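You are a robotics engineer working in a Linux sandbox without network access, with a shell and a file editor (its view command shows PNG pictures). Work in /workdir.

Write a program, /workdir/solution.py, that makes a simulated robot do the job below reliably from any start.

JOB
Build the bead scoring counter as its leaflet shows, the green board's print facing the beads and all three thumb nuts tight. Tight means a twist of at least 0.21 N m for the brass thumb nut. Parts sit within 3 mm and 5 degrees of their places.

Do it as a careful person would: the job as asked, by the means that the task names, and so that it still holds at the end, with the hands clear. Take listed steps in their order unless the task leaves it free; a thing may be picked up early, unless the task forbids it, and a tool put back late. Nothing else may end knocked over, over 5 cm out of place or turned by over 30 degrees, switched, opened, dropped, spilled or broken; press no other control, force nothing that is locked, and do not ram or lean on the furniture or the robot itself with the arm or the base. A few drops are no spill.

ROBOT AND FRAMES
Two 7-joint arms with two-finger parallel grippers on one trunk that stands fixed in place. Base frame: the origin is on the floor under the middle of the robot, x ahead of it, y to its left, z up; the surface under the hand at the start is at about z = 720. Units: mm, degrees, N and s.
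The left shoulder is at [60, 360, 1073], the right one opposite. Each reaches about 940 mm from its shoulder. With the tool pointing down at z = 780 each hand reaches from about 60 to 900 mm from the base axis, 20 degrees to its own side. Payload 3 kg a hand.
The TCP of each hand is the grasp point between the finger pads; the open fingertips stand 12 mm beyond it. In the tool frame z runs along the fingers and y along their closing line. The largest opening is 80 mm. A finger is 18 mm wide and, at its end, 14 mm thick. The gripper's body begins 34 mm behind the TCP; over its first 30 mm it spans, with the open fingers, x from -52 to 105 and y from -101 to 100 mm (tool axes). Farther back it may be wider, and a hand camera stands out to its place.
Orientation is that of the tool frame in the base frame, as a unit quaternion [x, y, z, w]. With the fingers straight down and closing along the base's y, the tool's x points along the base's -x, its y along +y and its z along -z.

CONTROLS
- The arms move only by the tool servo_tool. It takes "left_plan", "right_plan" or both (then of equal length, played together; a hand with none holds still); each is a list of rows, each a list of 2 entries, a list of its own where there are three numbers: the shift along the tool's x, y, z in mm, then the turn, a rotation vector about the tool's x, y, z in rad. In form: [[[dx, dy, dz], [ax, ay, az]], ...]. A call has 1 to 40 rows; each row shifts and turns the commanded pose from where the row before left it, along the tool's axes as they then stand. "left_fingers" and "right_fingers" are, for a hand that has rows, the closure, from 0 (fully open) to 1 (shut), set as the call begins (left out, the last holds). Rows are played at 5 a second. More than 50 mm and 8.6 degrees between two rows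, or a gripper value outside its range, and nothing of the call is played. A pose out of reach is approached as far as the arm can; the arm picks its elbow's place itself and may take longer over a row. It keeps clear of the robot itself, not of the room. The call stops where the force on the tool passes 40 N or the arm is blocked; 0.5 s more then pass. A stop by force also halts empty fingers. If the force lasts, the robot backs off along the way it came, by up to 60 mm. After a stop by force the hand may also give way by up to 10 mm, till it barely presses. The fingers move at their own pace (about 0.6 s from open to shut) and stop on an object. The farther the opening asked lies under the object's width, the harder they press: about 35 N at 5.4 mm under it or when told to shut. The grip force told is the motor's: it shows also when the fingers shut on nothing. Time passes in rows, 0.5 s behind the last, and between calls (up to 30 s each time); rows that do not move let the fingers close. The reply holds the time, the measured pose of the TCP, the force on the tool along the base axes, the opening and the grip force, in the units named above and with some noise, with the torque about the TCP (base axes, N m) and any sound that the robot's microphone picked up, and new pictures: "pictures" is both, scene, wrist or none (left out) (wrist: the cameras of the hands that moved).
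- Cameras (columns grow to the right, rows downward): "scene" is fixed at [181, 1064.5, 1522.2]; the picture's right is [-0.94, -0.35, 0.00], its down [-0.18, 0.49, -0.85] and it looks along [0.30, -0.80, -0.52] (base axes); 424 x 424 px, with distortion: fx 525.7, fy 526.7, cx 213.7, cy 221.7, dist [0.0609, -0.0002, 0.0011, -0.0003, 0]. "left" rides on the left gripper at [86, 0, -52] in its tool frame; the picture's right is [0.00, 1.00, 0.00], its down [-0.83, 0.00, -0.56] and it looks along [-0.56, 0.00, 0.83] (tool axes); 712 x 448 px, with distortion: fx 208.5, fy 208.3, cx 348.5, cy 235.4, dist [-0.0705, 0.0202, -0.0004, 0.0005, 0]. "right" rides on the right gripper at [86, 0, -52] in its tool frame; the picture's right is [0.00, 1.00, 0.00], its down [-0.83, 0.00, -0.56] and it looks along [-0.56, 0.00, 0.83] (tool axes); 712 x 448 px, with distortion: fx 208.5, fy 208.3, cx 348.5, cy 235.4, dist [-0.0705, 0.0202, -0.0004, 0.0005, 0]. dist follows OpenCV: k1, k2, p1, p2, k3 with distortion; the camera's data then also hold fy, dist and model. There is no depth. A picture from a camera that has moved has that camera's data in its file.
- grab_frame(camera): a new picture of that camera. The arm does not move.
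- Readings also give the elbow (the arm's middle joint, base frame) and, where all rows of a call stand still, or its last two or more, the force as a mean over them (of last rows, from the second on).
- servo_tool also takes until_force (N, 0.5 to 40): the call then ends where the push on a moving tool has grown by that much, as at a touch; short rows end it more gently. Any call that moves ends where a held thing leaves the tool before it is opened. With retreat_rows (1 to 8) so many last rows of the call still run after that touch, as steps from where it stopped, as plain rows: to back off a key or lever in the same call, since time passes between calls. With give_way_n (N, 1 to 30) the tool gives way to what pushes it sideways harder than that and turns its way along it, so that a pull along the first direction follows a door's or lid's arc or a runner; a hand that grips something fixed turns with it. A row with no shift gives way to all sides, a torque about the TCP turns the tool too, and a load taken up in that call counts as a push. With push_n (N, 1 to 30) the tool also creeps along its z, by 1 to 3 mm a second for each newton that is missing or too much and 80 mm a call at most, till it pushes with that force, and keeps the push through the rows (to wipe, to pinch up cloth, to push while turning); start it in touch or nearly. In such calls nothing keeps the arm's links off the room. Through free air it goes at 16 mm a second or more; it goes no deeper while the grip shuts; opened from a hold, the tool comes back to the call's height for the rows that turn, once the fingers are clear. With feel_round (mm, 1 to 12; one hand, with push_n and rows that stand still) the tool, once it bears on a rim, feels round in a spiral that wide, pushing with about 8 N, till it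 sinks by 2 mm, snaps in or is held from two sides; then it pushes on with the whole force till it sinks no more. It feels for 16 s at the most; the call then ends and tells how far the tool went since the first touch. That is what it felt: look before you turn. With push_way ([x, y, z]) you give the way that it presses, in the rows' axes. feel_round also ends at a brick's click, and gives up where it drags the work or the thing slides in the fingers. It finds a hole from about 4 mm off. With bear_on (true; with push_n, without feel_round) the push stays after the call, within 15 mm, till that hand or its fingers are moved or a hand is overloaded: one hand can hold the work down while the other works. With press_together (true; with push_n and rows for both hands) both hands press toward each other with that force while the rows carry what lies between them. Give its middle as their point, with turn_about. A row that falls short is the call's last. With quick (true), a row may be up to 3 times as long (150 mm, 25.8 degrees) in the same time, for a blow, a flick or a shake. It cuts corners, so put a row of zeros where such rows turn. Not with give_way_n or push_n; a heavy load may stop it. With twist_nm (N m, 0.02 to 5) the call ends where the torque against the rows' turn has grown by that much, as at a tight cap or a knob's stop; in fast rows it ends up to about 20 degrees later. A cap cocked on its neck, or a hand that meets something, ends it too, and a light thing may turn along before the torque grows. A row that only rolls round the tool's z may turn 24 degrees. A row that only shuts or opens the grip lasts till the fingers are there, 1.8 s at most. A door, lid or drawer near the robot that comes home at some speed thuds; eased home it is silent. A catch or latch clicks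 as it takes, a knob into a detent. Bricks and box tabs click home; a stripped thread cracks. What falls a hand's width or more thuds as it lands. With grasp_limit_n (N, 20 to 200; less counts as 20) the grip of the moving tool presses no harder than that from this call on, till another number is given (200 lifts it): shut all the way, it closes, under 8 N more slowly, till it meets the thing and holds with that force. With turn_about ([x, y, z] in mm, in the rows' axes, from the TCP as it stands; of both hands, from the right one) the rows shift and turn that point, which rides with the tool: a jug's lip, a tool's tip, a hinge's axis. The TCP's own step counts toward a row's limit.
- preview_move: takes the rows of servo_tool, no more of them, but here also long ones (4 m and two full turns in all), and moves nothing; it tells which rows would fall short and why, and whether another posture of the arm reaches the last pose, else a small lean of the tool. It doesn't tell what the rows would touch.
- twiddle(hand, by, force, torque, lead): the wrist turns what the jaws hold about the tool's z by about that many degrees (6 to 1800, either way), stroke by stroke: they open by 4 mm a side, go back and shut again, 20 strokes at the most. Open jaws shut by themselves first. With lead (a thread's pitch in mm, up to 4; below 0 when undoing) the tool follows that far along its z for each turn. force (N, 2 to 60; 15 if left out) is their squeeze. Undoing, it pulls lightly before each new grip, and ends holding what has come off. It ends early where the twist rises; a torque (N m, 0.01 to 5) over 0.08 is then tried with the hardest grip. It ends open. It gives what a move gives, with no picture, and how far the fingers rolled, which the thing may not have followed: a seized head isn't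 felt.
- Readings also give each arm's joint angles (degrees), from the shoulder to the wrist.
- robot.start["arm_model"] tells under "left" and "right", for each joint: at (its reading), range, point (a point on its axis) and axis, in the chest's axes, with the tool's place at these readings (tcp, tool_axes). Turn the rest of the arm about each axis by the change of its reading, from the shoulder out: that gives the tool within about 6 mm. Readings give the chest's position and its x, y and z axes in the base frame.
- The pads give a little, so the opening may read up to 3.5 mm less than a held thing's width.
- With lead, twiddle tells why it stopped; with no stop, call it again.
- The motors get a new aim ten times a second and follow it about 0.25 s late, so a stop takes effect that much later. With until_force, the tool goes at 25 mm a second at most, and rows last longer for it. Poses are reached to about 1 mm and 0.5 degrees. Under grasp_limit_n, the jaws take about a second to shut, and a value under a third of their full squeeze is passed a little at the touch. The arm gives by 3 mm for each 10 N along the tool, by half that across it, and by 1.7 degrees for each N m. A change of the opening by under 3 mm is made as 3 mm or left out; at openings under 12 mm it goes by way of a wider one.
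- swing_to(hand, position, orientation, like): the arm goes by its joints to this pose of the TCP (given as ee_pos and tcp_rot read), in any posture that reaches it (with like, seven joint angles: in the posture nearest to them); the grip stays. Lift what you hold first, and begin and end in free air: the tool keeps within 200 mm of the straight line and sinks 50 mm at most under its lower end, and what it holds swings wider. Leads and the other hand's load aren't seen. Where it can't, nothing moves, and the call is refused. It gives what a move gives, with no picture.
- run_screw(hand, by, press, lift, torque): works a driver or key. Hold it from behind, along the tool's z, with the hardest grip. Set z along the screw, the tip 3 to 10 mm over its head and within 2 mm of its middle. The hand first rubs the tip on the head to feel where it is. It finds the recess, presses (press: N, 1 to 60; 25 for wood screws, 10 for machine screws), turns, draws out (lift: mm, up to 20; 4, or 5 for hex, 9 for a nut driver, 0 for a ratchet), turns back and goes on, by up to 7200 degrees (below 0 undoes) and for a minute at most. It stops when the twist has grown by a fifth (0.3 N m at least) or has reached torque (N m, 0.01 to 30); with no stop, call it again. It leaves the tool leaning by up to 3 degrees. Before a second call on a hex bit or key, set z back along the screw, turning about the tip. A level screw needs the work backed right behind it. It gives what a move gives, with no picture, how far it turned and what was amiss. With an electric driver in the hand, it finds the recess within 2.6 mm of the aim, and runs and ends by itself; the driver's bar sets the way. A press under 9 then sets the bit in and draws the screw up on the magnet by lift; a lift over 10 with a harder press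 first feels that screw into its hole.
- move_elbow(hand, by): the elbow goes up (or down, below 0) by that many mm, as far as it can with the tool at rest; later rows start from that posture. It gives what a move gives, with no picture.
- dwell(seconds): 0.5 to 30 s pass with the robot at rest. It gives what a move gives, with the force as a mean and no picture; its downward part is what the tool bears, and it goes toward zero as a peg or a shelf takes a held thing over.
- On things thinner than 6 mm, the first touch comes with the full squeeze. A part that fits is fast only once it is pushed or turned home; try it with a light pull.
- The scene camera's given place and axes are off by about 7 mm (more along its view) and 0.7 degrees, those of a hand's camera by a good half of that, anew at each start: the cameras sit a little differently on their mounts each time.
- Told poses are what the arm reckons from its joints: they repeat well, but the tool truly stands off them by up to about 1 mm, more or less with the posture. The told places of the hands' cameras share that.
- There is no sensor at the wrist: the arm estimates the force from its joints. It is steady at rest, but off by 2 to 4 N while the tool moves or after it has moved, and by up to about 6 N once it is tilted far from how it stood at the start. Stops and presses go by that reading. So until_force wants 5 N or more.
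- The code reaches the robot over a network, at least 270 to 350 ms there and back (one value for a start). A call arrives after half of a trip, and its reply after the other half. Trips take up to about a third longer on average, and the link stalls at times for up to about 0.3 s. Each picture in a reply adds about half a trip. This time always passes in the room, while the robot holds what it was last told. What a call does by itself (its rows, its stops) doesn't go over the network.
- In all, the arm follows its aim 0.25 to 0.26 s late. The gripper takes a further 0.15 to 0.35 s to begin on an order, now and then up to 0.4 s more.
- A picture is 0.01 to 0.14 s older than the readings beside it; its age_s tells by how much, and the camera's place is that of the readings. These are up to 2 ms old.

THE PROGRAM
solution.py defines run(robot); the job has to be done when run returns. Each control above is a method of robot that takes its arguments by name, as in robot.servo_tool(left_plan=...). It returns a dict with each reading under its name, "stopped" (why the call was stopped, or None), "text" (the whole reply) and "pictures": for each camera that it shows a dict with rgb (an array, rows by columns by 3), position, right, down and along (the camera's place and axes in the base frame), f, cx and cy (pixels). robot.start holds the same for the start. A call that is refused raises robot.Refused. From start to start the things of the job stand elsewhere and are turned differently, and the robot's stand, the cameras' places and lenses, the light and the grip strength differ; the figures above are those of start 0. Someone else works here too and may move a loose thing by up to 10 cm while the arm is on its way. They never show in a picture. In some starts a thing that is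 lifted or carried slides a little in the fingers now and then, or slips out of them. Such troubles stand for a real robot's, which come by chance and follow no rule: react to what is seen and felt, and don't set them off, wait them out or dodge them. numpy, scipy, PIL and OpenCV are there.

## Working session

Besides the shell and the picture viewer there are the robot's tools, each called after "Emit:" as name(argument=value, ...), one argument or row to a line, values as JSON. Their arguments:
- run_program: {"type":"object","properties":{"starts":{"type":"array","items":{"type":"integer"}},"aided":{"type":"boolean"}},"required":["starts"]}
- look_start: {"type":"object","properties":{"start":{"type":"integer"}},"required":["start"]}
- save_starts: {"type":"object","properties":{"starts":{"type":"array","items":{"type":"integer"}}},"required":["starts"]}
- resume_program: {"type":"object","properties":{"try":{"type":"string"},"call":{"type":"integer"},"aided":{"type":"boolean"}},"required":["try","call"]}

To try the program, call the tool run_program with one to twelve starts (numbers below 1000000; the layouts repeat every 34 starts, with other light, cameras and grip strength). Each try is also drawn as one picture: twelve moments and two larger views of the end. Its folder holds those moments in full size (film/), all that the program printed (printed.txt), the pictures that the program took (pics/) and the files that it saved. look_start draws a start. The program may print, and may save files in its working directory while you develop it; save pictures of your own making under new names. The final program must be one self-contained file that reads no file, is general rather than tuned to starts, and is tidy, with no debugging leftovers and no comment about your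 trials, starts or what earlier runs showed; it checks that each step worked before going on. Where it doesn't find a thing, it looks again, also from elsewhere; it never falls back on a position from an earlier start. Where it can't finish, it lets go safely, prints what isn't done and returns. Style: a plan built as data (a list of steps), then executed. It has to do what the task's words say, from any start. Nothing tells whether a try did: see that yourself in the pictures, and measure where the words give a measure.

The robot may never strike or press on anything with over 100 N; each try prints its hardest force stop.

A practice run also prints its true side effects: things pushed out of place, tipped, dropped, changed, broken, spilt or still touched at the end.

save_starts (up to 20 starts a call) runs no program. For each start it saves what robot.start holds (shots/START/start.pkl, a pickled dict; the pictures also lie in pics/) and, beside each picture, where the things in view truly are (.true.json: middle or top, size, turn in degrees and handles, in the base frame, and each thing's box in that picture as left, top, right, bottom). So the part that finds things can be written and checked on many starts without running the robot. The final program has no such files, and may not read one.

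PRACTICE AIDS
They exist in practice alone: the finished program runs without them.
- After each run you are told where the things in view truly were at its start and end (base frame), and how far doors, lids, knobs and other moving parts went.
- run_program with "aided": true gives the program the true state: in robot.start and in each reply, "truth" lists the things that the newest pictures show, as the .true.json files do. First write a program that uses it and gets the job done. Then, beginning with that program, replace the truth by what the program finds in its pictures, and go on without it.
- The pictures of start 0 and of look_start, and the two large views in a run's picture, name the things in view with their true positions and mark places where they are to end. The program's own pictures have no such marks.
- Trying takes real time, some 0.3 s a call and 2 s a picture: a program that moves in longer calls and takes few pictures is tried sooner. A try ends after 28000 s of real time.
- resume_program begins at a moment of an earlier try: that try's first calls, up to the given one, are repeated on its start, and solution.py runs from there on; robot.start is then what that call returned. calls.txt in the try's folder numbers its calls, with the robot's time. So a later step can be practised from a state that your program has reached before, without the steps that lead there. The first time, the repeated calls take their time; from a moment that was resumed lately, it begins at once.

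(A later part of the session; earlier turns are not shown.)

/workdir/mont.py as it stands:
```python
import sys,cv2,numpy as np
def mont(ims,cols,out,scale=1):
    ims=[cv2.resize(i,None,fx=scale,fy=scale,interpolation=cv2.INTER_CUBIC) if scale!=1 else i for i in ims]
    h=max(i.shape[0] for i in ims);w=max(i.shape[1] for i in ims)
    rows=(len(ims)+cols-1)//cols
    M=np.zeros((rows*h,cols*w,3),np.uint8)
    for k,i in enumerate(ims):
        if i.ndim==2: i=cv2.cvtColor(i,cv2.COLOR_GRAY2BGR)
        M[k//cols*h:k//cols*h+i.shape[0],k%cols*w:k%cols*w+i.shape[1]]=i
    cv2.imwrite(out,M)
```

View /workdir/v/a.png

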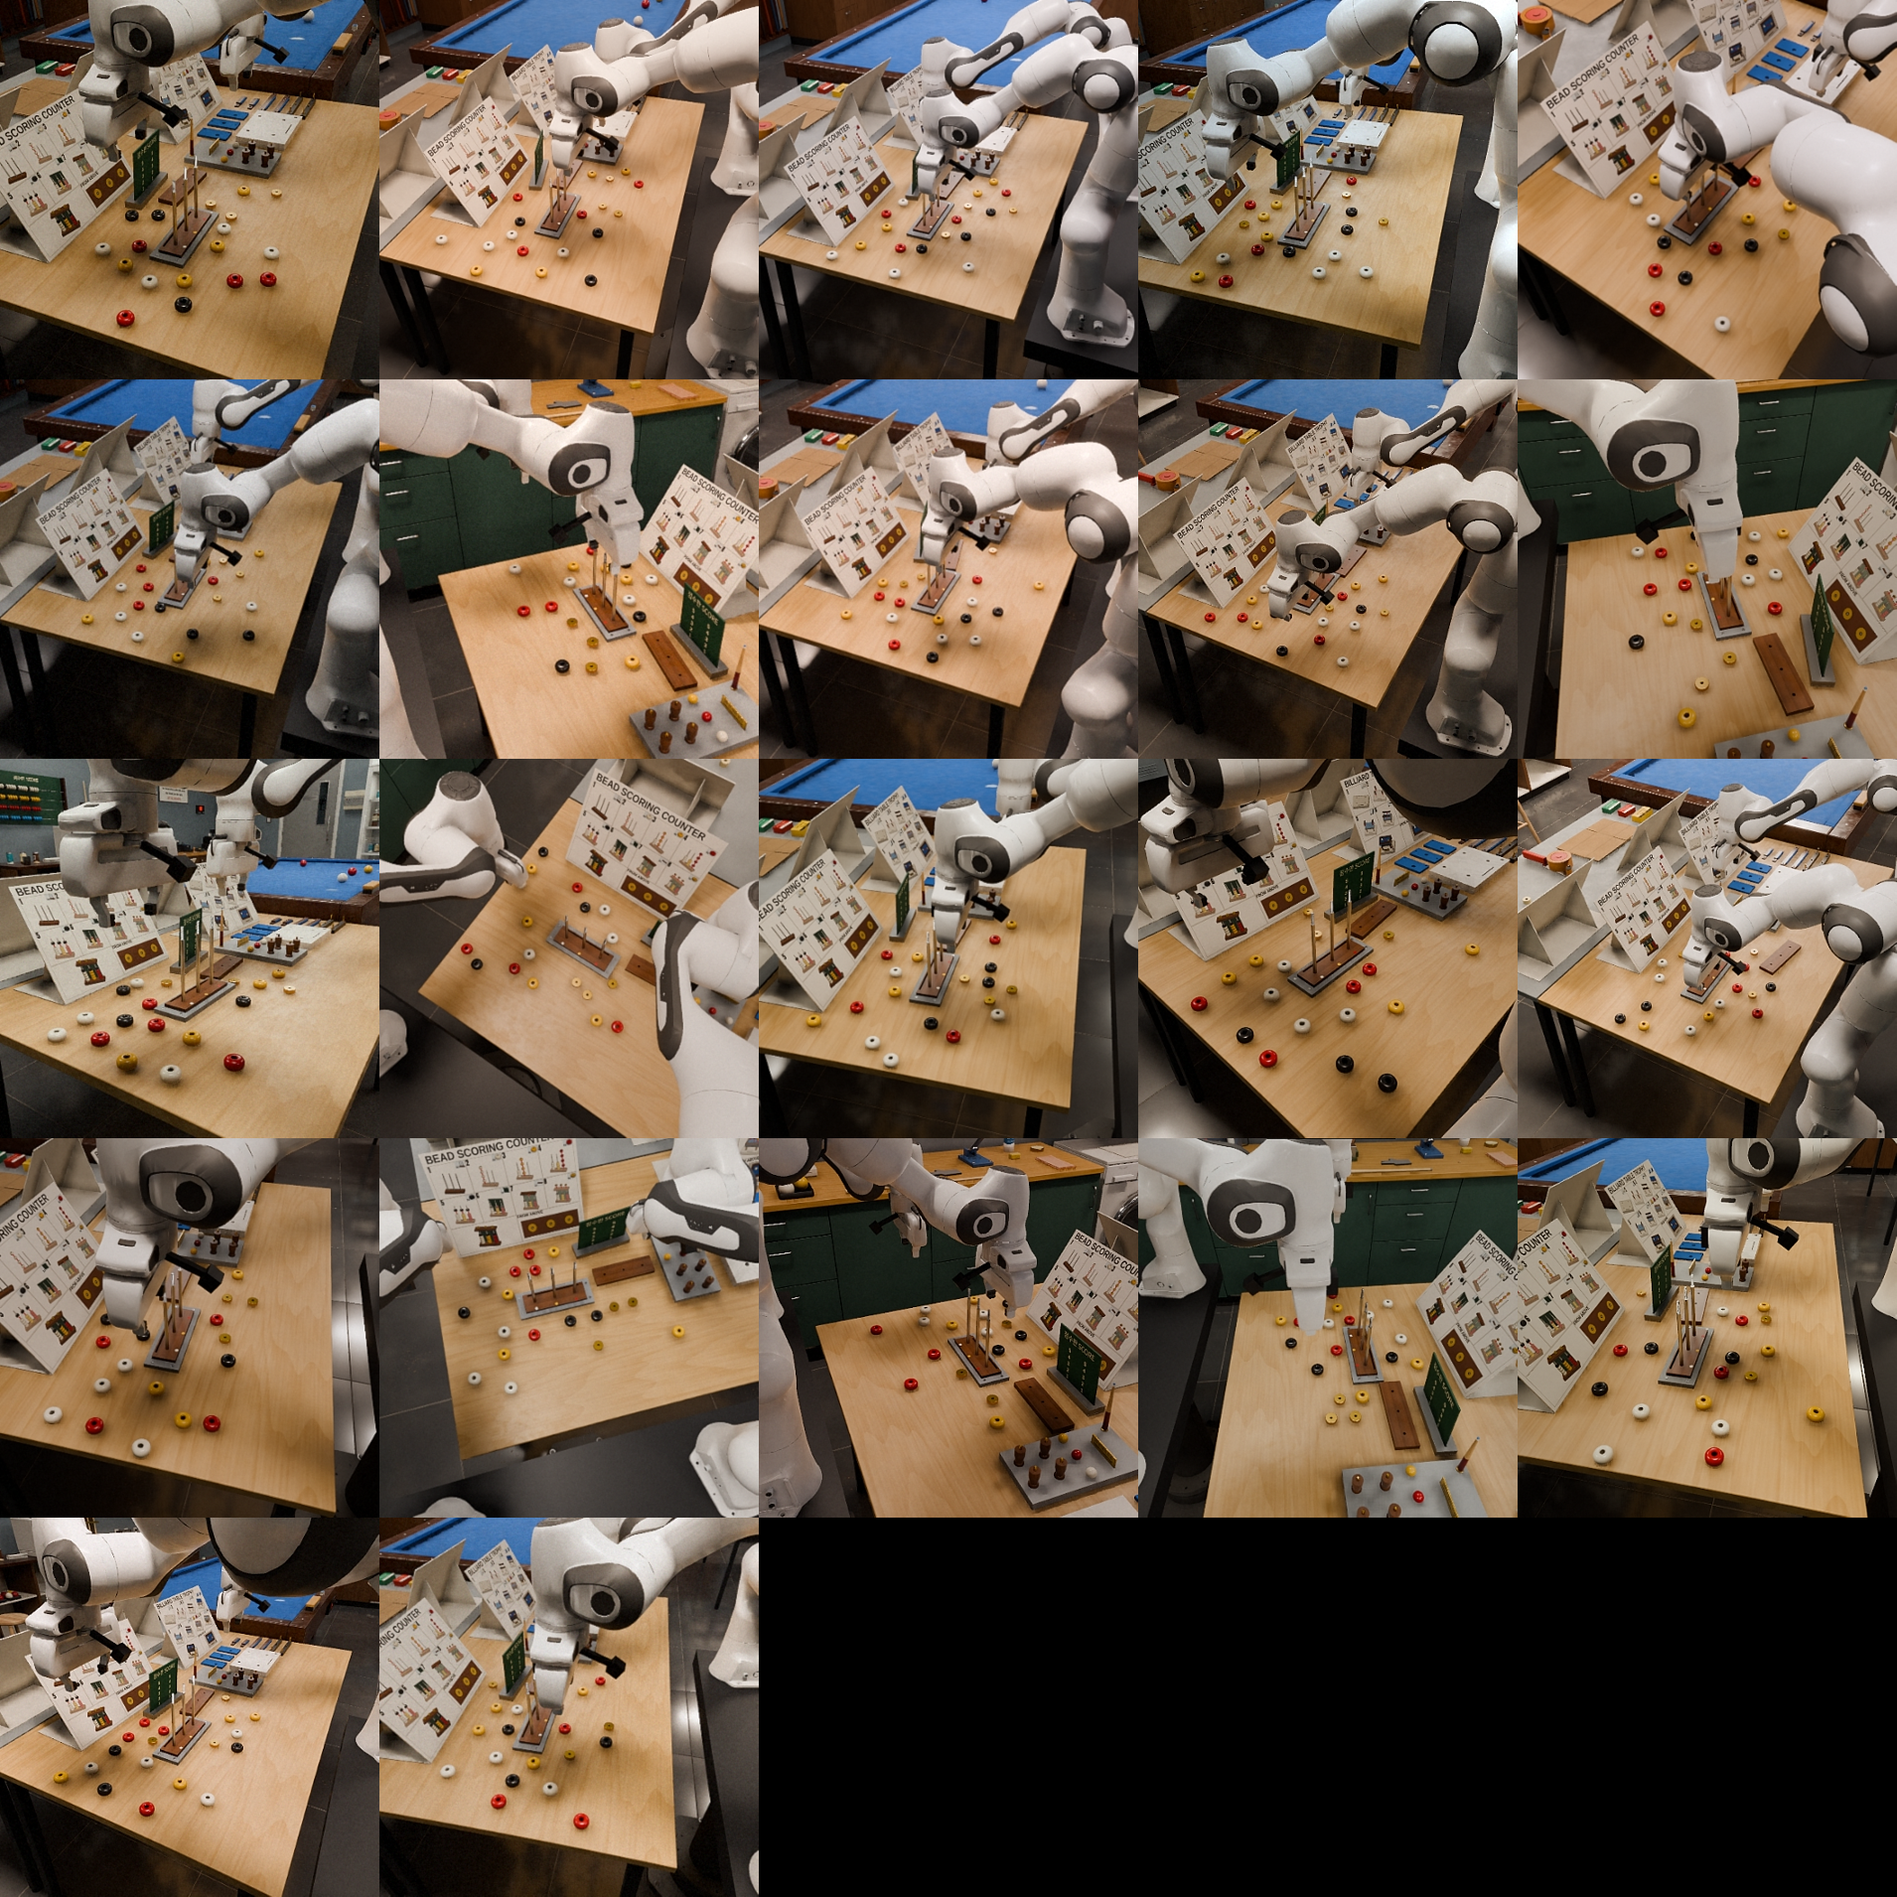

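```bash
cd /workdir; cat > geo.py <<'E'
import json,pickle,cv2,numpy as np
from mont import mont
np.set_printoptions(precision=2,suppress=True,linewidth=160)
class Cam:
    def __init__(s,p):
        s.pos=np.array(p['position'],float); s.R=np.array([p['right'],p['down'],p['along']],float).T
        s.K=np.array([[p['f'],0,p['cx']],[0,p['fy'],p['cy']],[0,0,1.]]); s.d=np.array(p['dist'],float)
        s.rgb=p.get('rgb')
    def proj(s,P):
        P=np.asarray(P,float); q=(P-s.pos)@s.R
        x=q[...,0]/q[...,2];y=q[...,1]/q[...,2];r=x*x+y*y;k1,k2,p1,p2,k3=s.d
        g=1+r*(k1+r*(k2+r*k3))
        return np.stack([s.K[0,0]*(x*g+2*p1*x*y+p2*(r+2*x*x))+s.K[0,2],s.K[1,1]*(y*g+p1*(r+2*y*y)+2*p2*x*y)+s.K[1,2]],-1)
    def ray(s,uv):
        uv=np.asarray(uv,float)
        n=cv2.undistortPointsIter(uv.reshape(-1,1,2),s.K,s.d,None,None,(3,50,1e-9)).reshape(-1,2)
        d=np.c_[n,np.ones(len(n))]@s.R.T
        return (d/np.linalg.norm(d,axis=1,keepdims=True)).reshape(uv.shape[:-1]+(3,))
    def onz(s,uv,z):
        d=s.ray(uv); return s.pos+d*((z-s.pos[2])/d[...,2])[...,None]
    def top(s,x0,x1,y0,y1,z,res=1):
        X,Y=np.meshgrid(np.arange(x1,x0,-res),np.arange(y1,y0,-res),indexing='ij')
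        P=np.stack([X,Y,np.full(X.shape,z)],-1); uv=s.proj(P).astype(np.float32)
        uv[((P-s.pos)@s.R[:,2])<1]=-9
        return cv2.remap(s.rgb,uv[...,0],uv[...,1],cv2.INTER_CUBIC)
def load(path):
    p=json.load(open(path+'.json')); p['rgb']=cv2.imread(path+'.png')[...,::-1].copy(); return Cam(p)
def tri(cams,uvs):
    A=np.zeros((3,3));b=np.zeros(3)
    for c,uv in zip(cams,uvs):
        d=c.ray(uv);M=np.eye(3)-np.outer(d,d);A+=M;b+=M@c.pos
    P=np.linalg.solve(A,b); return P,[np.round(c.proj(P)-uv,1) for c,uv in zip(cams,uvs)]
E
python3 -c "
from geo import *
r=load('shots/0/pics/000_right');l=load('shots/0/pics/000_left')
f=lambda x,y:np.array([711.5-x/2.5,447.5-y/2.5])
for a,b in [((145,627),(200,318)),((336,623),(144,314)),((508,625),(85,321))]: print(tri([r,l],[f(*a),np.array(b)]))
for p in [(492,742),(585,743),(685,745),(428,792),(737,797),(748,700),(477,780)]: print(r.onz(f(*p),738))
print('bar')
for p in [(803,677),(1090,680),(1100,770),(797,768),(849,719),(946,720),(1044,722)]: print(r.onz(f(*p),730))
print('leaflet',r.onz(f(458,467),720),r.onz(f(910,480),720))
print('nut',r.onz(f(745,538),730),r.onz(f(692,1060),730))
"
```

```text
(array([648.39,  76.19, 914.67]), [array([-1.4, -2.1]), array([0.3, 2. ])])
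(array([649.45,  14.89, 912.18]), [array([-1.3, -3.2]), array([0.4, 2.9])])
(array([652.5 , -47.12, 914.08]), [array([0.4, 1.1]), array([-0.2, -1. ])])
[648.21  78.43 738.  ]
[648.99  17.18 738.  ]
[649.09 -47.25 738.  ]
[618.52 105.93 738.  ]
[619.96 -84.93 738.  ]
[677.71 -82.45 738.  ]
[625.81  78.23 738.  ]
bar
[ 695.95 -115.06  730.  ]
[ 692.89 -309.8   730.  ]
[ 635.51 -305.47  730.  ]
[ 637.91 -117.28  730.  ]
[ 668.09 -147.88  730.  ]
[ 667.36 -210.74  730.  ]
[ 665.44 -274.37  730.  ]
leaflet [896.45 238.4  720.  ] [ 876.94 -188.43  720.  ]
nut [809.01 -56.18 730.  ] [501.87 -79.94 730.  ]
```

```bash
cd /workdir; cat > xlib.py <<'E'
import numpy as np, pickle
from scipy.spatial.transform import Rotation as Rot
np.set_printoptions(precision=2,suppress=True,linewidth=160)
def down(yaw=0,pitch=0,roll=0):
    return (Rot.from_euler('z',yaw,degrees=True)*Rot.from_euler('y',-pitch,degrees=True)*Rot.from_euler('x',roll,degrees=True)).as_matrix()@np.diag([-1.,1,-1])
class X:
    def __init__(s,robot):
        s.robot=robot; s.r=robot.start; s.log=[]
    def pose(s,h):
        return np.array(s.r[h+'_ee_pos']),Rot.from_quat(s.r[h+'_tcp_rot']).as_matrix()
    def rows(s,h,way,step=40,ang=8):
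        p,R=s.pose(h); rows=[]
        for q,Q in way:
            q=np.array(q,float); Q=R if Q is None else Q
            w=Rot.from_matrix(R.T@Q).as_rotvec()
            n=int(max(1,np.ceil(np.linalg.norm(q-p)/step),np.ceil(np.degrees(np.linalg.norm(w))/ang)))
            d=(q-p)/n
            for i in range(n):
                rows.append([(R.T@d).tolist(),(w/n).tolist()]); R=R@Rot.from_rotvec(w/n).as_matrix()
            p=q
        return rows
    def call(s,name,h,**k):
        r=getattr(s.robot,name)(**k)
        if h+'_ee_pos' in r: s.r=r
        s.show(name,h,r); return r
    def show(s,name,h,r):
        if h+'_ee_pos' not in r: print(name,r['text']); return
        print(name,h,'t',r['time_s'],r[h+'_ee_pos'],r[h+'_tcp_rot'],'F',r[h+'_force'],'T',r[h+'_wrist_torque'],'gap',r[h+'_finger_gap'],r[h+'_gripper_force'],'stop',r['stopped'],[l for l in r['text'].split('\n') if not l.startswith(('left_','right_','chest','time_s'))])
    def go(s,h,*way,step=40,ang=8,fingers=None,**k):
        k[h+'_plan']=s.rows(h,way,step,ang)
        if fingers is not None: k[h+'_fingers']=fingers
        return s.call('servo_tool',h,**k)
    def still(s,h,n=1,fingers=None,**k):
        k[h+'_plan']=[[[0,0,0],[0,0,0]]]*n
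        if fingers is not None: k[h+'_fingers']=fingers
        return s.call('servo_tool',h,**k)
    def pic(s,cam):
        return s.robot.grab_frame(camera=cam)
E
cat > mk.sh <<'E'
#!/bin/bash
cat xlib.py $1 > solution.py
E
chmod +x mk.sh
cat > e1.py <<'E'
def run(robot):
    x=X(robot)
    r=x.go('left',([500,330,1000],down()))
    print(r['text'])
    for p,R in [([650,-60,1000],down(0,35)),([760,20,1020],down(0,35)),([780,-90,1050],down(0,35)),([790,120,1040],down(0,35)),([740,20,960],down(0,25)),([680,15,960],down(0)),([650,15,935],down(0)),([670,-210,930],down(0)),([670,-210,790],down(0)),([560,-100,800],down(0)),([502,-80,770],down(0)),([539,-8,770],down(0)),([560,15,800],down(0,20)),([560,15,900],down(0,30))]:
        x.go('right',(p,R)); r=x.pic('right')
    print(r['text'], r.keys())
    x.go('right',([560,-200,980],down(0)))
    x.go('right',([780,-230,940],down(0)));x.pic('right')
    x.go('right',([780,-230,940],down(-90)));x.pic('right')
    x.go('right',([660,15,960],down(-90)));x.pic('right')
    x.go('right',([660,15,960],down(0)))
    x.go('right',([660,15,960],down(90)));x.pic('right')
    x.go('right',([560,-200,980],down(0)))
E
./mk.sh e1.py
```

```text
(no output)
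```

Emit:
run_program(
  starts=[0],
  aided=true,
)

```text
start 0: the program ran to its end; ended at 55 s after 40 calls; force stops 0; side effects: none; picture: runs/003_start0/film.png
truly, at the start (base frame, mm): white score bead middle [602.0, 223.0, 730.0], turned 18.0 degrees; white score bead middle [438.0, 64.0, 730.0], turned -150.0 degrees; white score bead middle [780.0, 88.0, 730.0], turned -118.0 degrees; white score bead middle [750.0, 1.0, 730.0], turned -81.0 degrees; black score bead middle [548.0, 147.0, 730.0], turned -44.0 degrees; yellow score bead middle [571.0, -113.0, 730.0], turned 28.0 degrees; yellow score bead middle [722.0, -75.0, 730.0], turned -163.0 degrees; yellow score bead middle [485.0, 161.0, 730.0], turned -172.0 degrees; yellow score bead middle [668.0, 239.0, 730.0], turned 15.0 degrees; black score bead middle [539.0, -8.0, 730.0], turned 22.0 degrees; red score bead middle [858.0, 298.0, 730.0], turned -164.0 degrees; red score bead middle [777.0, 193.0, 730.0], turned -141.0 degrees; red score bead middle [448.0, -163.0, 730.0], turned -84.0 degrees; red score bead middle [668.0, 162.0, 730.0], turned 43.0 degrees; black score bead middle [785.0, 317.0, 730.0], turned 65.0 degrees; green back board middle [773.0, -231.0, 803.0], turned -89.0 degrees
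truly, at the end (base frame, mm): white score bead middle [602.0, 223.0, 730.0], turned 18.0 degrees; white score bead middle [438.0, 64.0, 730.0], turned -150.0 degrees; white score bead middle [780.0, 88.0, 730.0], turned -118.0 degrees; white score bead middle [750.0, 1.0, 730.0], turned -81.0 degrees; black score bead middle [548.0, 147.0, 730.0], turned -44.0 degrees; yellow score bead middle [571.0, -113.0, 730.0], turned 28.0 degrees; yellow score bead middle [722.0, -75.0, 730.0], turned -163.0 degrees; yellow score bead middle [485.0, 161.0, 730.0], turned -172.0 degrees; yellow score bead middle [668.0, 239.0, 730.0], turned 15.0 degrees; black score bead middle [539.0, -8.0, 730.0], turned 22.0 degrees; red score bead middle [858.0, 298.0, 730.0], turned -164.0 degrees; red score bead middle [777.0, 193.0, 730.0], turned -141.0 degrees; red score bead middle [448.0, -163.0, 730.0], turned -84.0 degrees; red score bead middle [668.0, 162.0, 730.0], turned 43.0 degrees; black score bead middle [785.0, 317.0, 730.0], turned 65.0 degrees; green back board middle [773.0, -231.0, 803.0], turned -89.0 degrees
2, 0.001] F [-1.2, 0.5, -0.7] T [-0.06, -0.05, -0.02] gap 80.0 0.1 stop None ["right joints allow a turn about the tool's z of: [130.0, -280.0]"]
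servo_tool right t 25.3 [502.6, -80.4, 770.4] [0.001, 1.0, 0.004, -0.001] F [-1.4, 0.1, -0.3] T [-0.05, -0.33, 0.0] gap 80.0 0.0 stop None ["right joints allow a turn about the tool's z of: [130.0, -280.0]"]
servo_tool right t 27.4 [539.0, -7.2, 769.8] [0.001, 1.0, -0.002, -0.002] F [-0.3, -0.7, -1.5] T [0.08, -0.06, 0.03] gap 80.0 0.1 stop None ["right joints allow a turn about the tool's z of: [120.0, -280.0]"]
servo_tool right t 29.4 [559.4, 14.9, 800.1] [-0.002, 0.985, 0.002, 0.173] F [-0.4, 0.7, 0.1] T [-0.13, -0.15, -0.05] gap 80.0 0.0 stop None ["right joints allow a turn about the tool's z of: [120.0, -300.0]"]
servo_tool right t 31.5 [559.7, 14.8, 899.5] [0.001, 0.966, -0.002, 0.259] F [-0.6, -0.1, -1.5] T [-0.1, -0.14, -0.16] gap 80.0 0.1 stop None ["right joints allow a turn about the tool's z of: [120.0, -300.0]"]
taken dict_keys(['stopped', 'text', 'taken', 'truth', 'pictures'])
servo_tool right t 34.8 [559.8, -199.8, 980.2] [0.0, 1.0, 0.0, 0.001] F [0.4, -0.3, -0.5] T [-0.03, 0.05, -0.02] gap 80.0 0.0 stop None ["right joints allow a turn about the tool's z of: [100.0, -220.0]"]
servo_tool right t 36.9 [780.3, -229.7, 940.2] [0.0, 1.0, 0.0, -0.001] F [0.3, 0.1, 1.4] T [-0.14, 0.1, -0.08] gap 80.0 0.1 stop None ["right joints allow a turn about the tool's z of: [120.0, -230.0]"]
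servo_tool right t 41.3 [780.0, -229.8, 940.2] [0.707, 0.707, -0.001, 0.001] F [-0.8, 0.9, -1.4] T [-0.14, -0.11, 0.01] gap 80.0 0.1 stop None ["right joints allow a turn about the tool's z of: [30.0, -320.0]"]
servo_tool right t 44.1 [660.7, 14.8, 960.9] [0.708, 0.706, -0.001, 0.002] F [-0.1, -1.3, 0.2] T [0.17, -0.07, -0.1] gap 80.0 0.1 stop None ["right joints allow a turn about the tool's z of: [10.0, -350.0]"]
servo_tool right t 47.8 [660.2, 15.0, 958.9] [-0.003, 1.0, 0.001, 0.001] F [-1.1, 0.4, -0.3] T [-0.03, -0.17, 0.03] gap 80.0 0.1 stop None ["right joints allow a turn about the tool's z of: [100.0, -260.0]"]
servo_tool right t 51.0 [659.7, 15.0, 959.8] [-0.707, 0.707, 0.0, 0.001] F [-0.8, 0.3, -0.1] T [-0.09, -0.13, 0.14] gap 80.0 0.1 stop None ["right joints allow a turn about the tool's z of: [190.0, -170.0]"]
servo_tool right t 54.8 [558.6, -199.6, 979.1] [0.004, 1.0, 0.002, 0.0] F [-1.9, 0.3, 0.2] T [-0.09, -0.21, 0.03] gap 80.0 0.1 stop None ["right joints allow a turn about the tool's z of: [100.0, -220.0]"]
```

```bash
cd /workdir; ls runs/003_start0 runs/003_start0/pics | head -80; head -c 3500 runs/003_start0/printed.txt; head -5 runs/003_start0/calls.txt
```

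```text
runs/003_start0:
calls.txt
film
film.png
pics
printed.txt
solution.py

runs/003_start0/pics:
000_left.json
000_left.png
000_right.json
000_right.png
000_scene.json
000_scene.png
003_right.json
003_right.png
006_right.json
006_right.png
008_right.json
008_right.png
010_right.json
010_right.png
013_right.json
013_right.png
015_right.json
015_right.png
018_right.json
018_right.png
020_right.json
020_right.png
022_right.json
022_right.png
025_right.json
025_right.png
027_right.json
027_right.png
030_right.json
030_right.png
032_right.json
032_right.png
034_right.json
034_right.png
038_right.json
038_right.png
041_right.json
041_right.png
043_right.json
043_right.png
047_right.json
047_right.png
servo_tool left t 1.5 [499.5, 330.1, 1000.7] [0.0, 1.0, -0.001, 0.001] F [-1.1, -0.3, 2.2] T [-0.01, -0.17, 0.02] gap 80.0 0.0 stop None ["left joints allow a turn about the tool's z of: [220.0, -120.0]"]
time_s: 1.5
left_ee_pos: [499.5, 330.1, 1000.7]
left_tcp_rot: [0.0, 1.0, -0.001, 0.001]
left_force: [-1.1, -0.3, 2.2]
left_wrist_torque: [-0.01, -0.17, 0.02]
left_finger_gap: 80.0
left_gripper_force: 0.0
left_joint angles: [5.5, -13.0, -1.7, 144.4, -0.3, 48.4, 4.1]
left_elbow: [69.1, 361.1, 1398.9]
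right_ee_pos: [667.2, -186.0, 1022.3]
right_tcp_rot: [0.0, 1.0, 0.0, 0.001]
right_force: [-0.1, 0.4, -1.5]
right_wrist_torque: [0.06, -0.07, 0.2]
right_finger_gap: 80.0
right_gripper_force: 0.1
right_joint angles: [12.1, 16.8, 4.3, 103.5, -1.5, 59.7, 17.0]
right_elbow: [225.1, -317.9, 1351.9]
left joints allow a turn about the tool's z of: [220.0, -120.0]
chest position: [0.2, -0.1, 1072.9]
chest axes: [[1.0, 0.0, -0.0001], [0.0, 1.0, 0.0001], [0.0001, -0.0001, 1.0]]
servo_tool right t 3.6 [650.1, -59.3, 1000.4] [-0.001, 0.953, 0.0, 0.302] F [-2.0, 1.7, -1.2] T [-0.39, -0.43, -0.2] gap 80.0 0.1 stop None ["right joints allow a turn about the tool's z of: [130.0, -280.0]"]
servo_tool right t 5.8 [759.6, 19.5, 1019.5] [0.002, 0.955, 0.001, 0.298] F [0.1, 1.5, -0.2] T [-0.3, -0.05, -0.26] gap 80.0 0.1 stop None ["right joints allow a turn about the tool's z of: [110.0, -270.0]"]
servo_tool right t 8.1 [780.0, -90.4, 1050.0] [-0.002, 0.954, -0.002, 0.301] F [-0.8, 0.4, -0.4] T [-0.16, -0.1, -0.22] gap 80.0 0.1 stop None ["right joints allow a turn about the tool's z of: [120.0, -270.0]"]
servo_tool right t 10.8 [790.9, 120.9, 1041.2] [0.001, 0.953, 0.0, 0.302] F [-0.8, 1.1, -1.4] T [-0.16, -0.22, -0.09] gap 80.0 0.1 stop None ["right joints allow a turn about the tool's z of: [70.0, -260.0]"]
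servo_tool right t 13.0 [739.2, 19.5, 960.2] [-0.001, 0.976, 0.002, 0.219] F [-0.3, 2.0, -1.2] T [-0.21, -0.01, -0.2] gap 80.0 0.0 stop None ["right joints allow a turn about the tool's z of: [110.0, -270.0]"]
servo_tool right t 15.2 [680.5, 15.3, 960.1] [0.0, 1.0, -0.002, -0.001] F [-0.2, -0.6, -0.1] T [-0.02, 0.13, 0.18] gap 80.0 0.0 stop None ["right joints allow a turn about the tool's z of: [90.0, -260.0]"]
servo_tool right t 16.8 [650.2, 14.3, 934.7] [0.001, 1.0, 0.002, -0.001] F [-0.9, -1.7, 0.0] T [0.03, -0.04, 0.15] gap 80.0 0.0 stop None ["right joints allow a turn about the tool's z of: [90.0, -270.0]"]
servo_tool right t 19.3 [669.0, -209.2, 930.1] [-0.001, 1.0, 0.0, 0.0] F [-0.2, 1.1, 0.0] T [0.01, -0.11, -0.07] gap 80.0 0.1 stop None ["right joints allow a turn about the tool's z of: [110.0, -250.0]"]
servo_tool right t 21.4 [670.4, -210.8, 791.2] [0.0, 1.0, -0.001, 0.001] F [-1.8, -1.0, 1.3] T [0.03, -0.23, 0.06] gap 80.0 0.1 stop None ["right joints allow a turn about the tool's z of: [140.0, -260.0]"]
servo_tool right t 23.6 [559.9, -98.9, 799.3] [0.0, 1.0, -0.002, 0.001] F [-1.2, 0.5, -0.7] T [-0.06, -0.05, -0.02] gap 80.0 0.1 stop None ["right joints allow a turn about the tool's z of: [130.0, -280.0]"]
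servo_tool right t 25.3 [502.6, -80.4, 770.4] [0.001, 1.0, 0.004, -0.001] F [-1.4, 0.1, -0.3] T [-0.05, -0.33, 0.0] gap 80.0 0.0 stop None ["right joints allow a turn about the tool's z of: [130.0, -280.0]"]
servo_tool right t 27.4 [539.0, -7.2, 769.8] [0.001, 1.0, -0.002, -0.002] F [-0.3, -0.7, -1.5] T [0.08, -0.06, 0.03] gap 80.0 0.1 stop None ["right joints allow a turn about the tool's z of: [120.0, -280.0]"]
servo_tool right t 29.4 [51 1.5 s servo_tool
2 3.6 s servo_tool
3 4.0 s grab_frame
4 5.8 s servo_tool
5 6.2 s grab_frame
```

```bash
cd /workdir; python3 -c "
from geo import *
L=lambda n:cv2.imread(f'runs/003_start0/pics/{n:03d}_right.png')[::-1,::-1]
mont([L(n) for n in (6,8,10,13)],2,'v/a.png',1.4)
mont([L(n) for n in (15,18,20,22,27,30,32,34,38,41,43,47)],3,'v/b.png',0.93)
"
```

```text
(no output)
```

View /workdir/v/a.png

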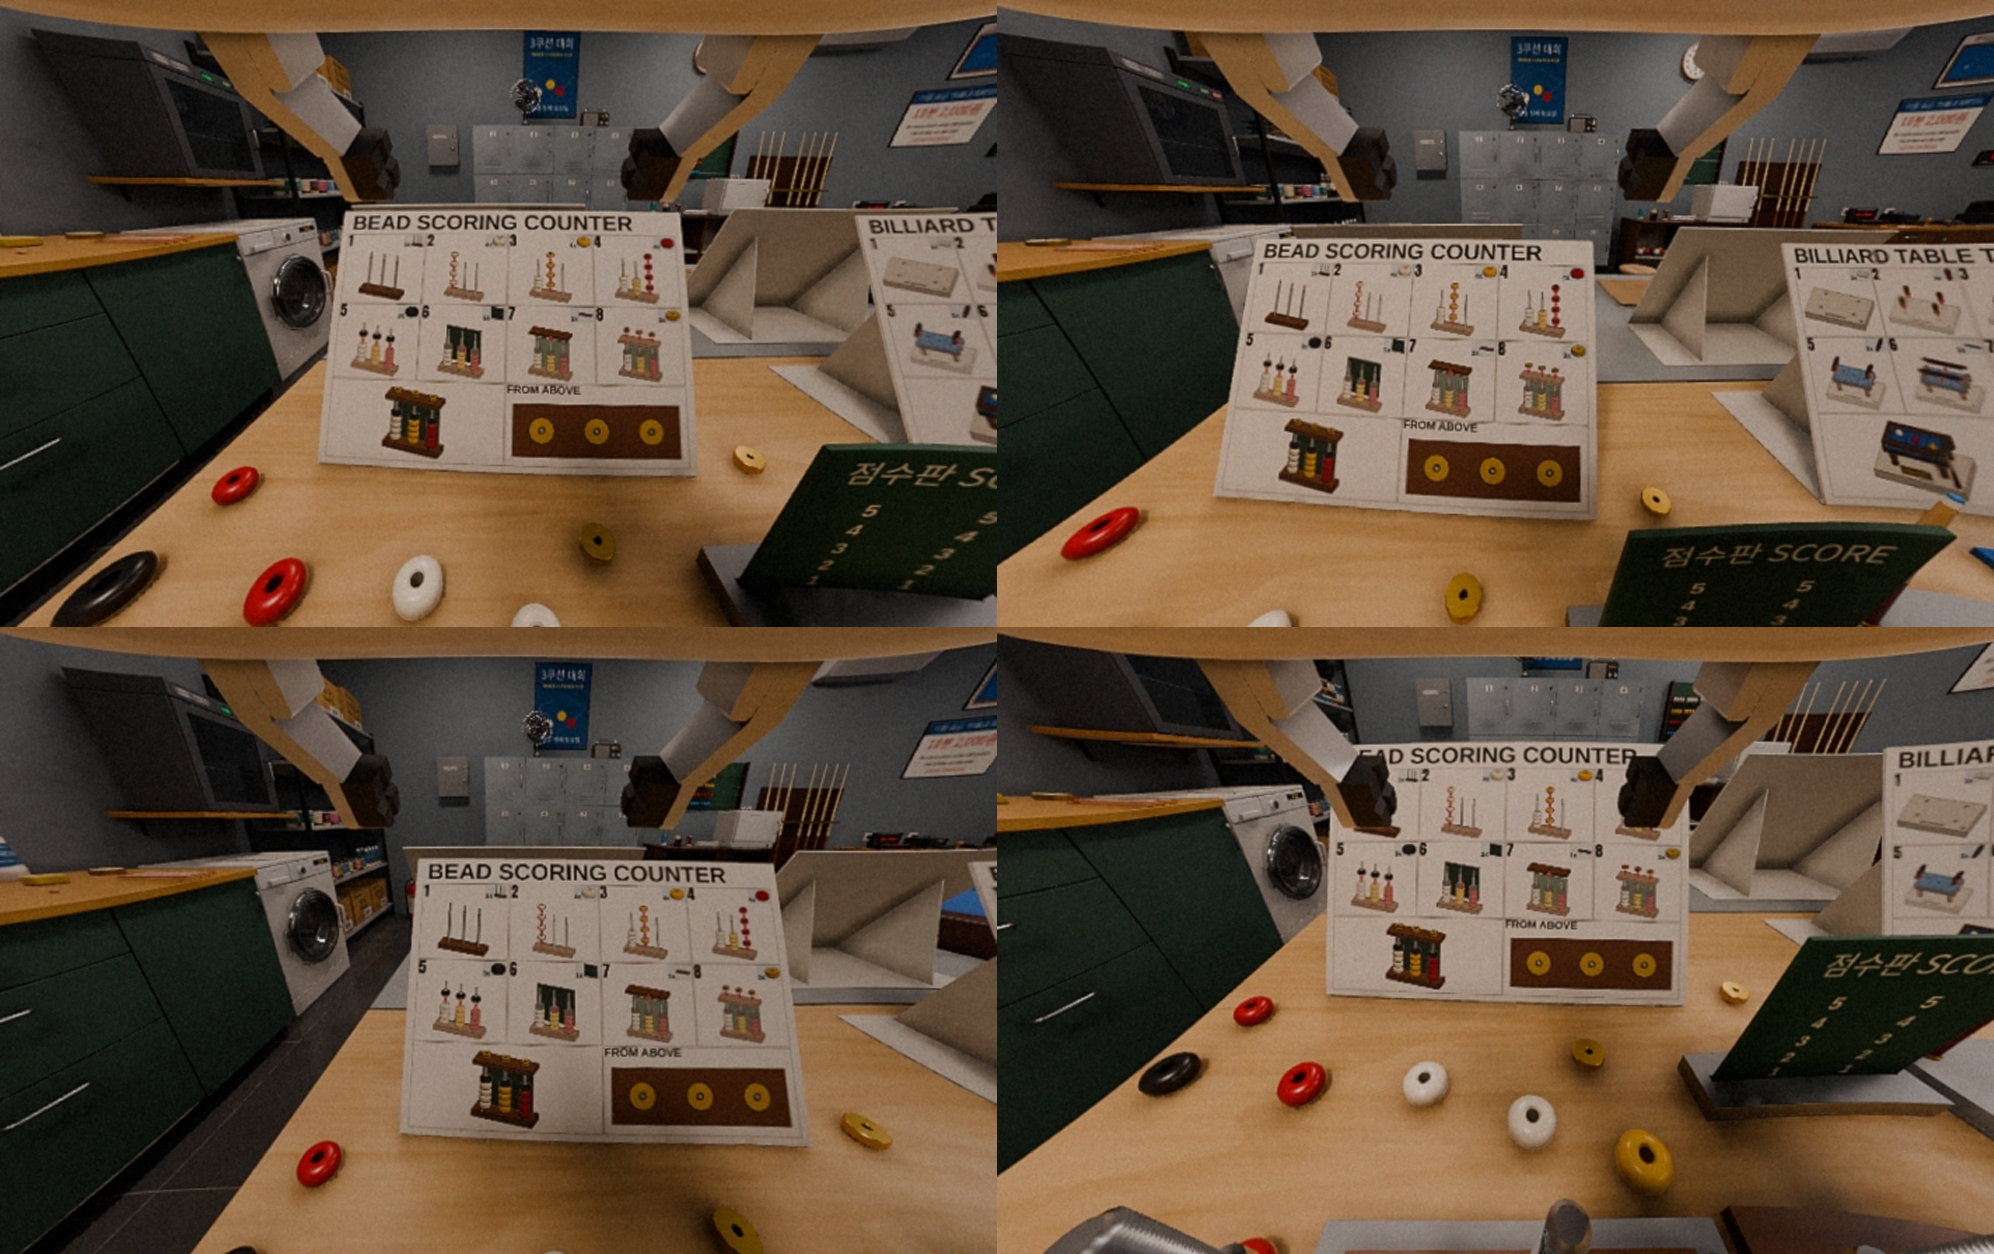

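View /workdir/v/b.png

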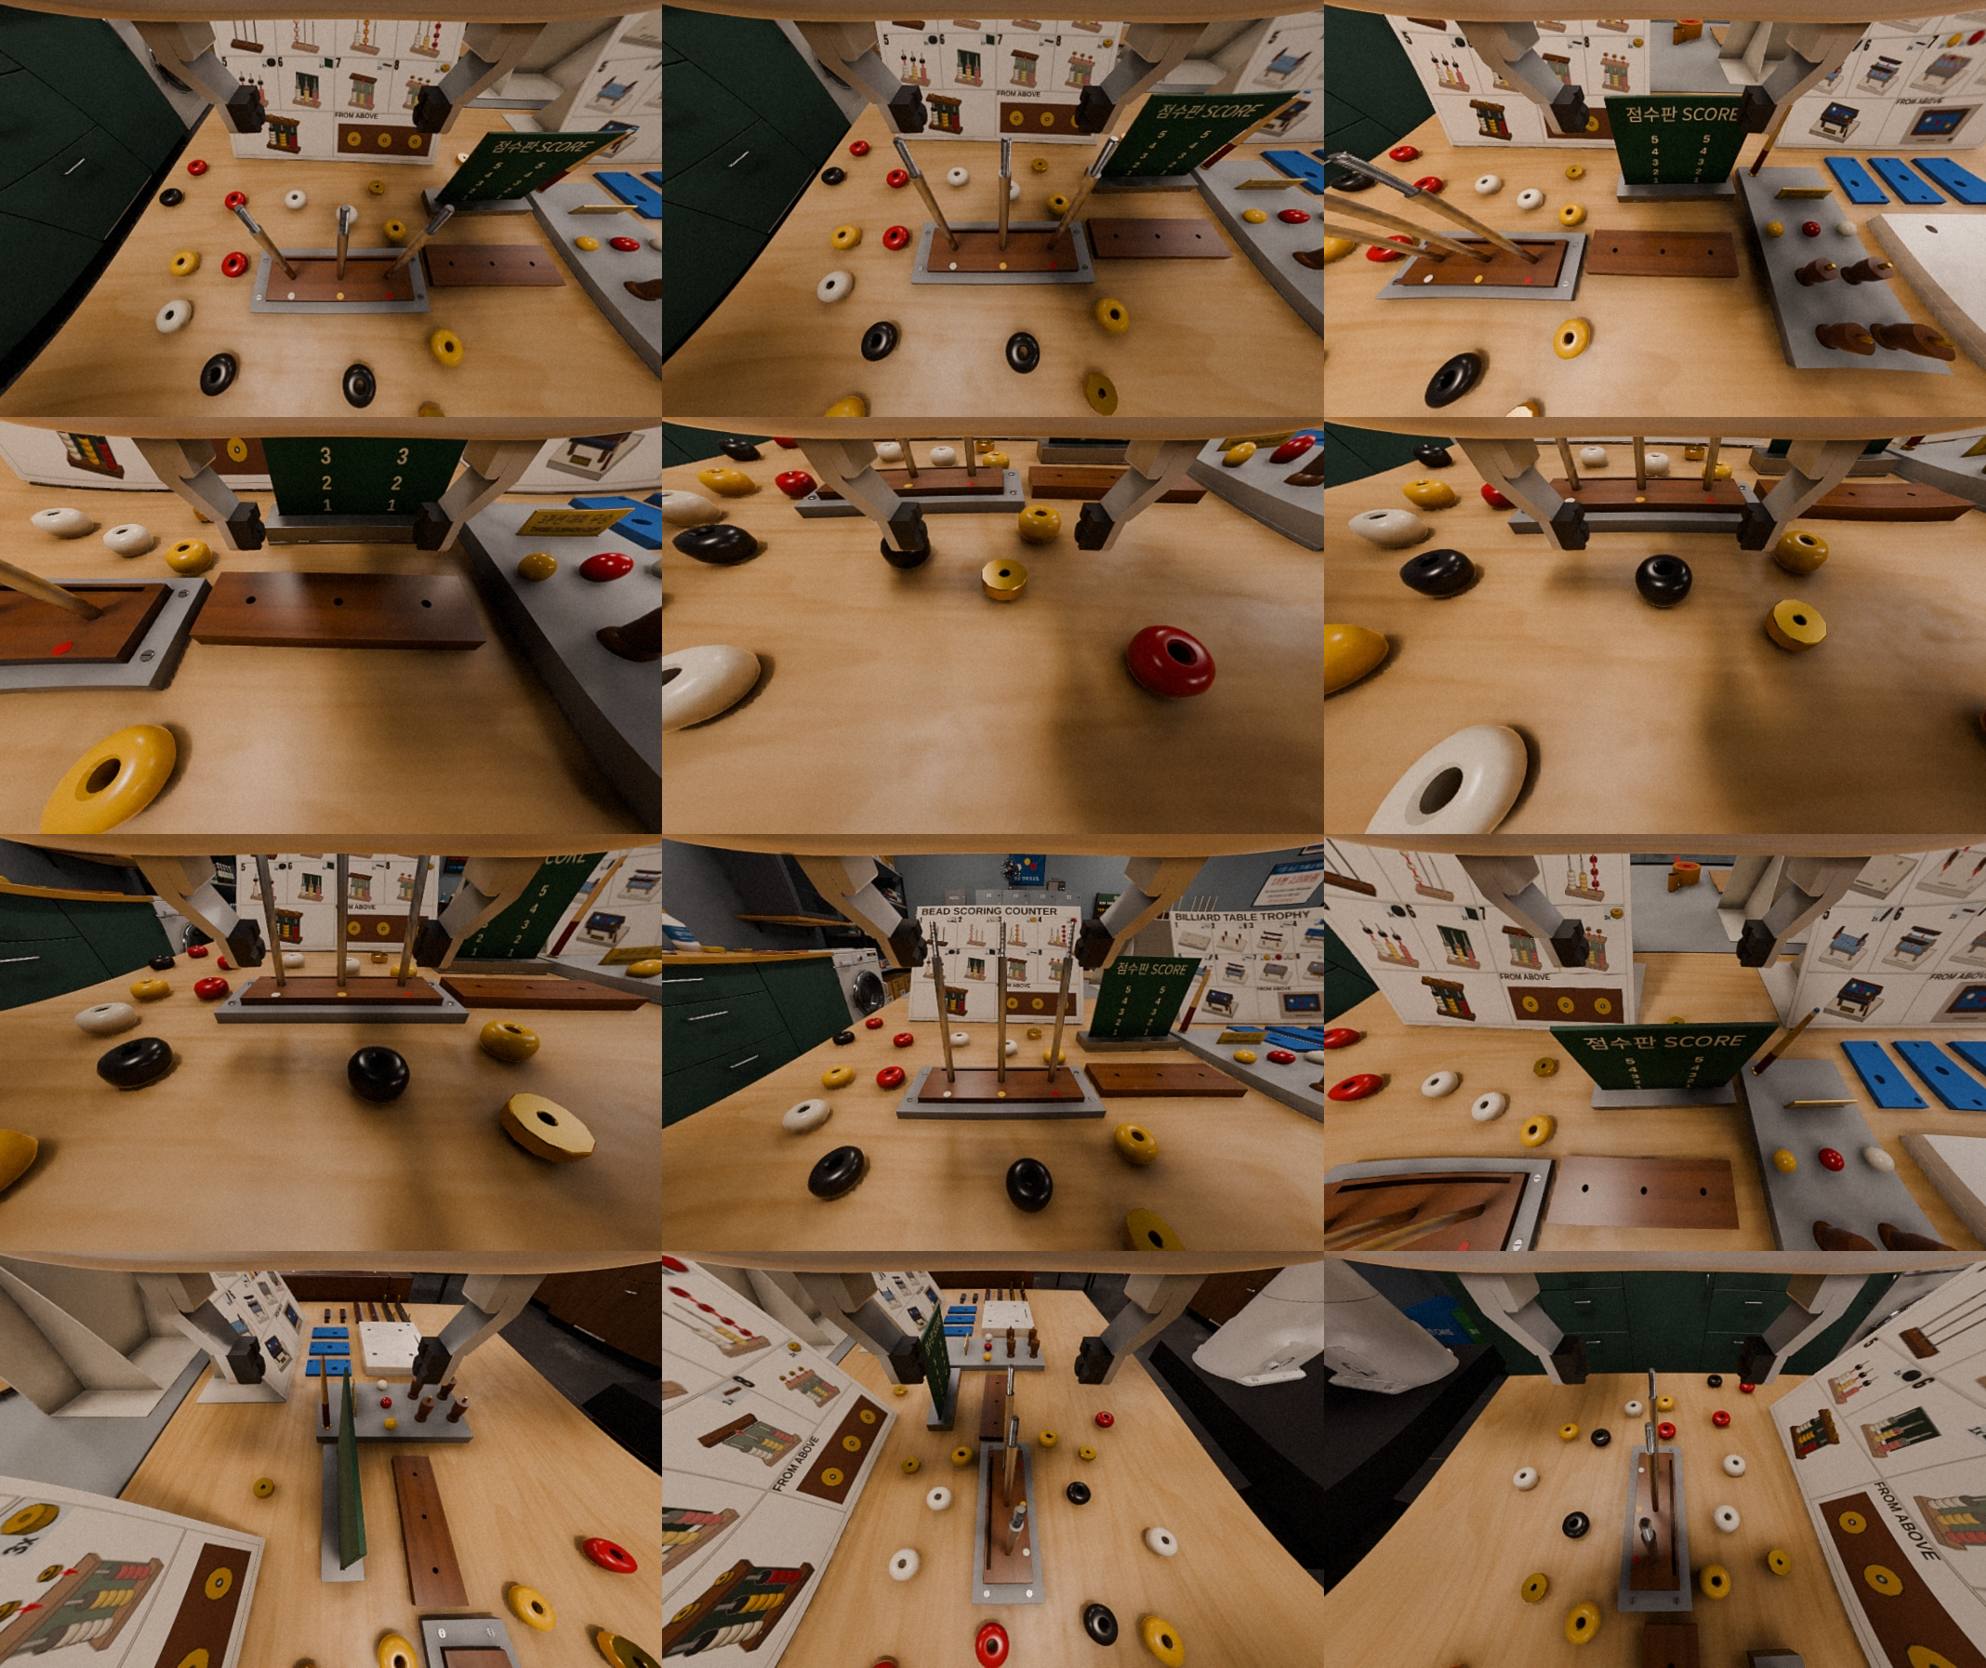

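```bash
cd /workdir; cat > ba0.py <<'E'
from geo import *
import glob,copy,itertools
from scipy.optimize import least_squares
from scipy.spatial.transform import Rotation as Rot
def fix(c,m):
    d=copy.copy(c); d.pos=c.pos+c.R@m[:3]; d.R=c.R@Rot.from_rotvec(np.radians(m[3:6])).as_matrix(); return d
def calib(cams,z=735):
    sift=cv2.SIFT_create(contrastThreshold=0.02); F=[]
    for c in cams:
        t=c.top(300,1000,-500,400,z,1.0)
        k,d=sift.detectAndCompute(cv2.cvtColor(t,cv2.COLOR_RGB2GRAY),None)
        p=np.array([q.pt for q in k]); W=np.c_[1000-p[:,1],400-p[:,0],np.full(len(p),z)]
        F.append((c.proj(W),d,W))
    M=[]
    for i,j in itertools.combinations(range(len(cams)),2):
        if np.linalg.norm(cams[i].pos-cams[j].pos)<30: continue
        for a,b in cv2.BFMatcher().knnMatch(F[i][1],F[j][1],k=2):
            if a.distance<.75*b.distance and np.linalg.norm(F[i][2][a.queryIdx]-F[j][2][a.trainIdx])<25:
                M.append((i,j,cams[i].ray(F[i][0][a.queryIdx])@cams[i].R,cams[j].ray(F[j][0][a.trainIdx])@cams[j].R))
    I=np.array([m[0] for m in M]);J=np.array([m[1] for m in M]);A=np.array([m[2] for m in M]);B=np.array([m[3] for m in M])
    def res(m):
        cs=[fix(c,m) for c in cams];P=np.array([c.pos for c in cs]);R=np.array([c.R for c in cs])
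        a=np.einsum('nij,nj->ni',R[I],A);b=np.einsum('nij,nj->ni',R[J],B);t=P[J]-P[I];t/=np.linalg.norm(t,axis=1)[:,None]
        e=np.einsum('ni,ni->n',np.cross(a,b),t)/np.sqrt((np.cross(a,t)**2).sum(1)+(np.cross(b,t)**2).sum(1))*208
        return np.r_[e,m[:3]/10]
    s=least_squares(res,np.zeros(6),loss='cauchy',f_scale=.3)
    print(len(M),s.x,np.median(abs(s.fun)),np.sqrt(np.diag(np.linalg.inv(s.jac.T@s.jac)))*.3)
    return s.x
if __name__=='__main__':
    cams=[load(f[:-4]) for f in sorted(glob.glob('runs/003_start0/pics/*right.png'))]
    m=calib(cams); m=calib(cams,722); np.save('m0r.npy',m)
E
python3 ba0.py
python3 -c "
from ba0 import *
m=np.load('m0r.npy')
C=lambda n:fix(load(f'runs/003_start0/pics/{n:03d}_right'),m)
c=C(10);d=C(8)
f=lambda x,y:np.array([711.5-x/1.4,447.5-y/1.4])
for a,b in [((418,859-627),(1256-997,239)),((757,866-627),(1592-997,241)),((401,1133-627),(1215-997,497)),((810,1146-627),(1595-997,519))]: print(tri([c,d],[f(*a),f(*b)]))
H=cv2.getPerspectiveTransform(np.float32([[0,0],[1300,0],[0,1000],[1300,1000]]),np.float32([f(418,859-627),f(757,866-627),f(401,1133-627),f(810,1146-627)]))
cv2.imwrite('v/a.png',cv2.warpPerspective(c.rgb[...,::-1],H,(1300,1000),flags=cv2.INTER_CUBIC|cv2.WARP_INVERSE_MAP))
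"
```

```text
2268 [ 0.87 -3.71  2.85 -0.68 -0.2   0.01] 0.23235365255671225 [0.14 0.17 0.1  0.02 0.02 0.01]
1929 [ 0.83 -3.78  2.74 -0.7  -0.19  0.02] 0.23066697330317382 [0.16 0.2  0.11 0.02 0.02 0.01]
(array([1040.  ,  226.99,  985.43]), [array([ 0., -0.]), array([0., 0.])])
(array([1054.29, -202.37,  979.14]), [array([-0.1,  0.7]), array([ 0. , -0.7])])
(array([893.73, 233.23, 721.93]), [array([ 0.1, -0.6]), array([-0.3,  0.6])])
(array([ 873.54, -184.61,  724.53]), [array([-0. , -0.1]), array([-0.,  0.])])
```

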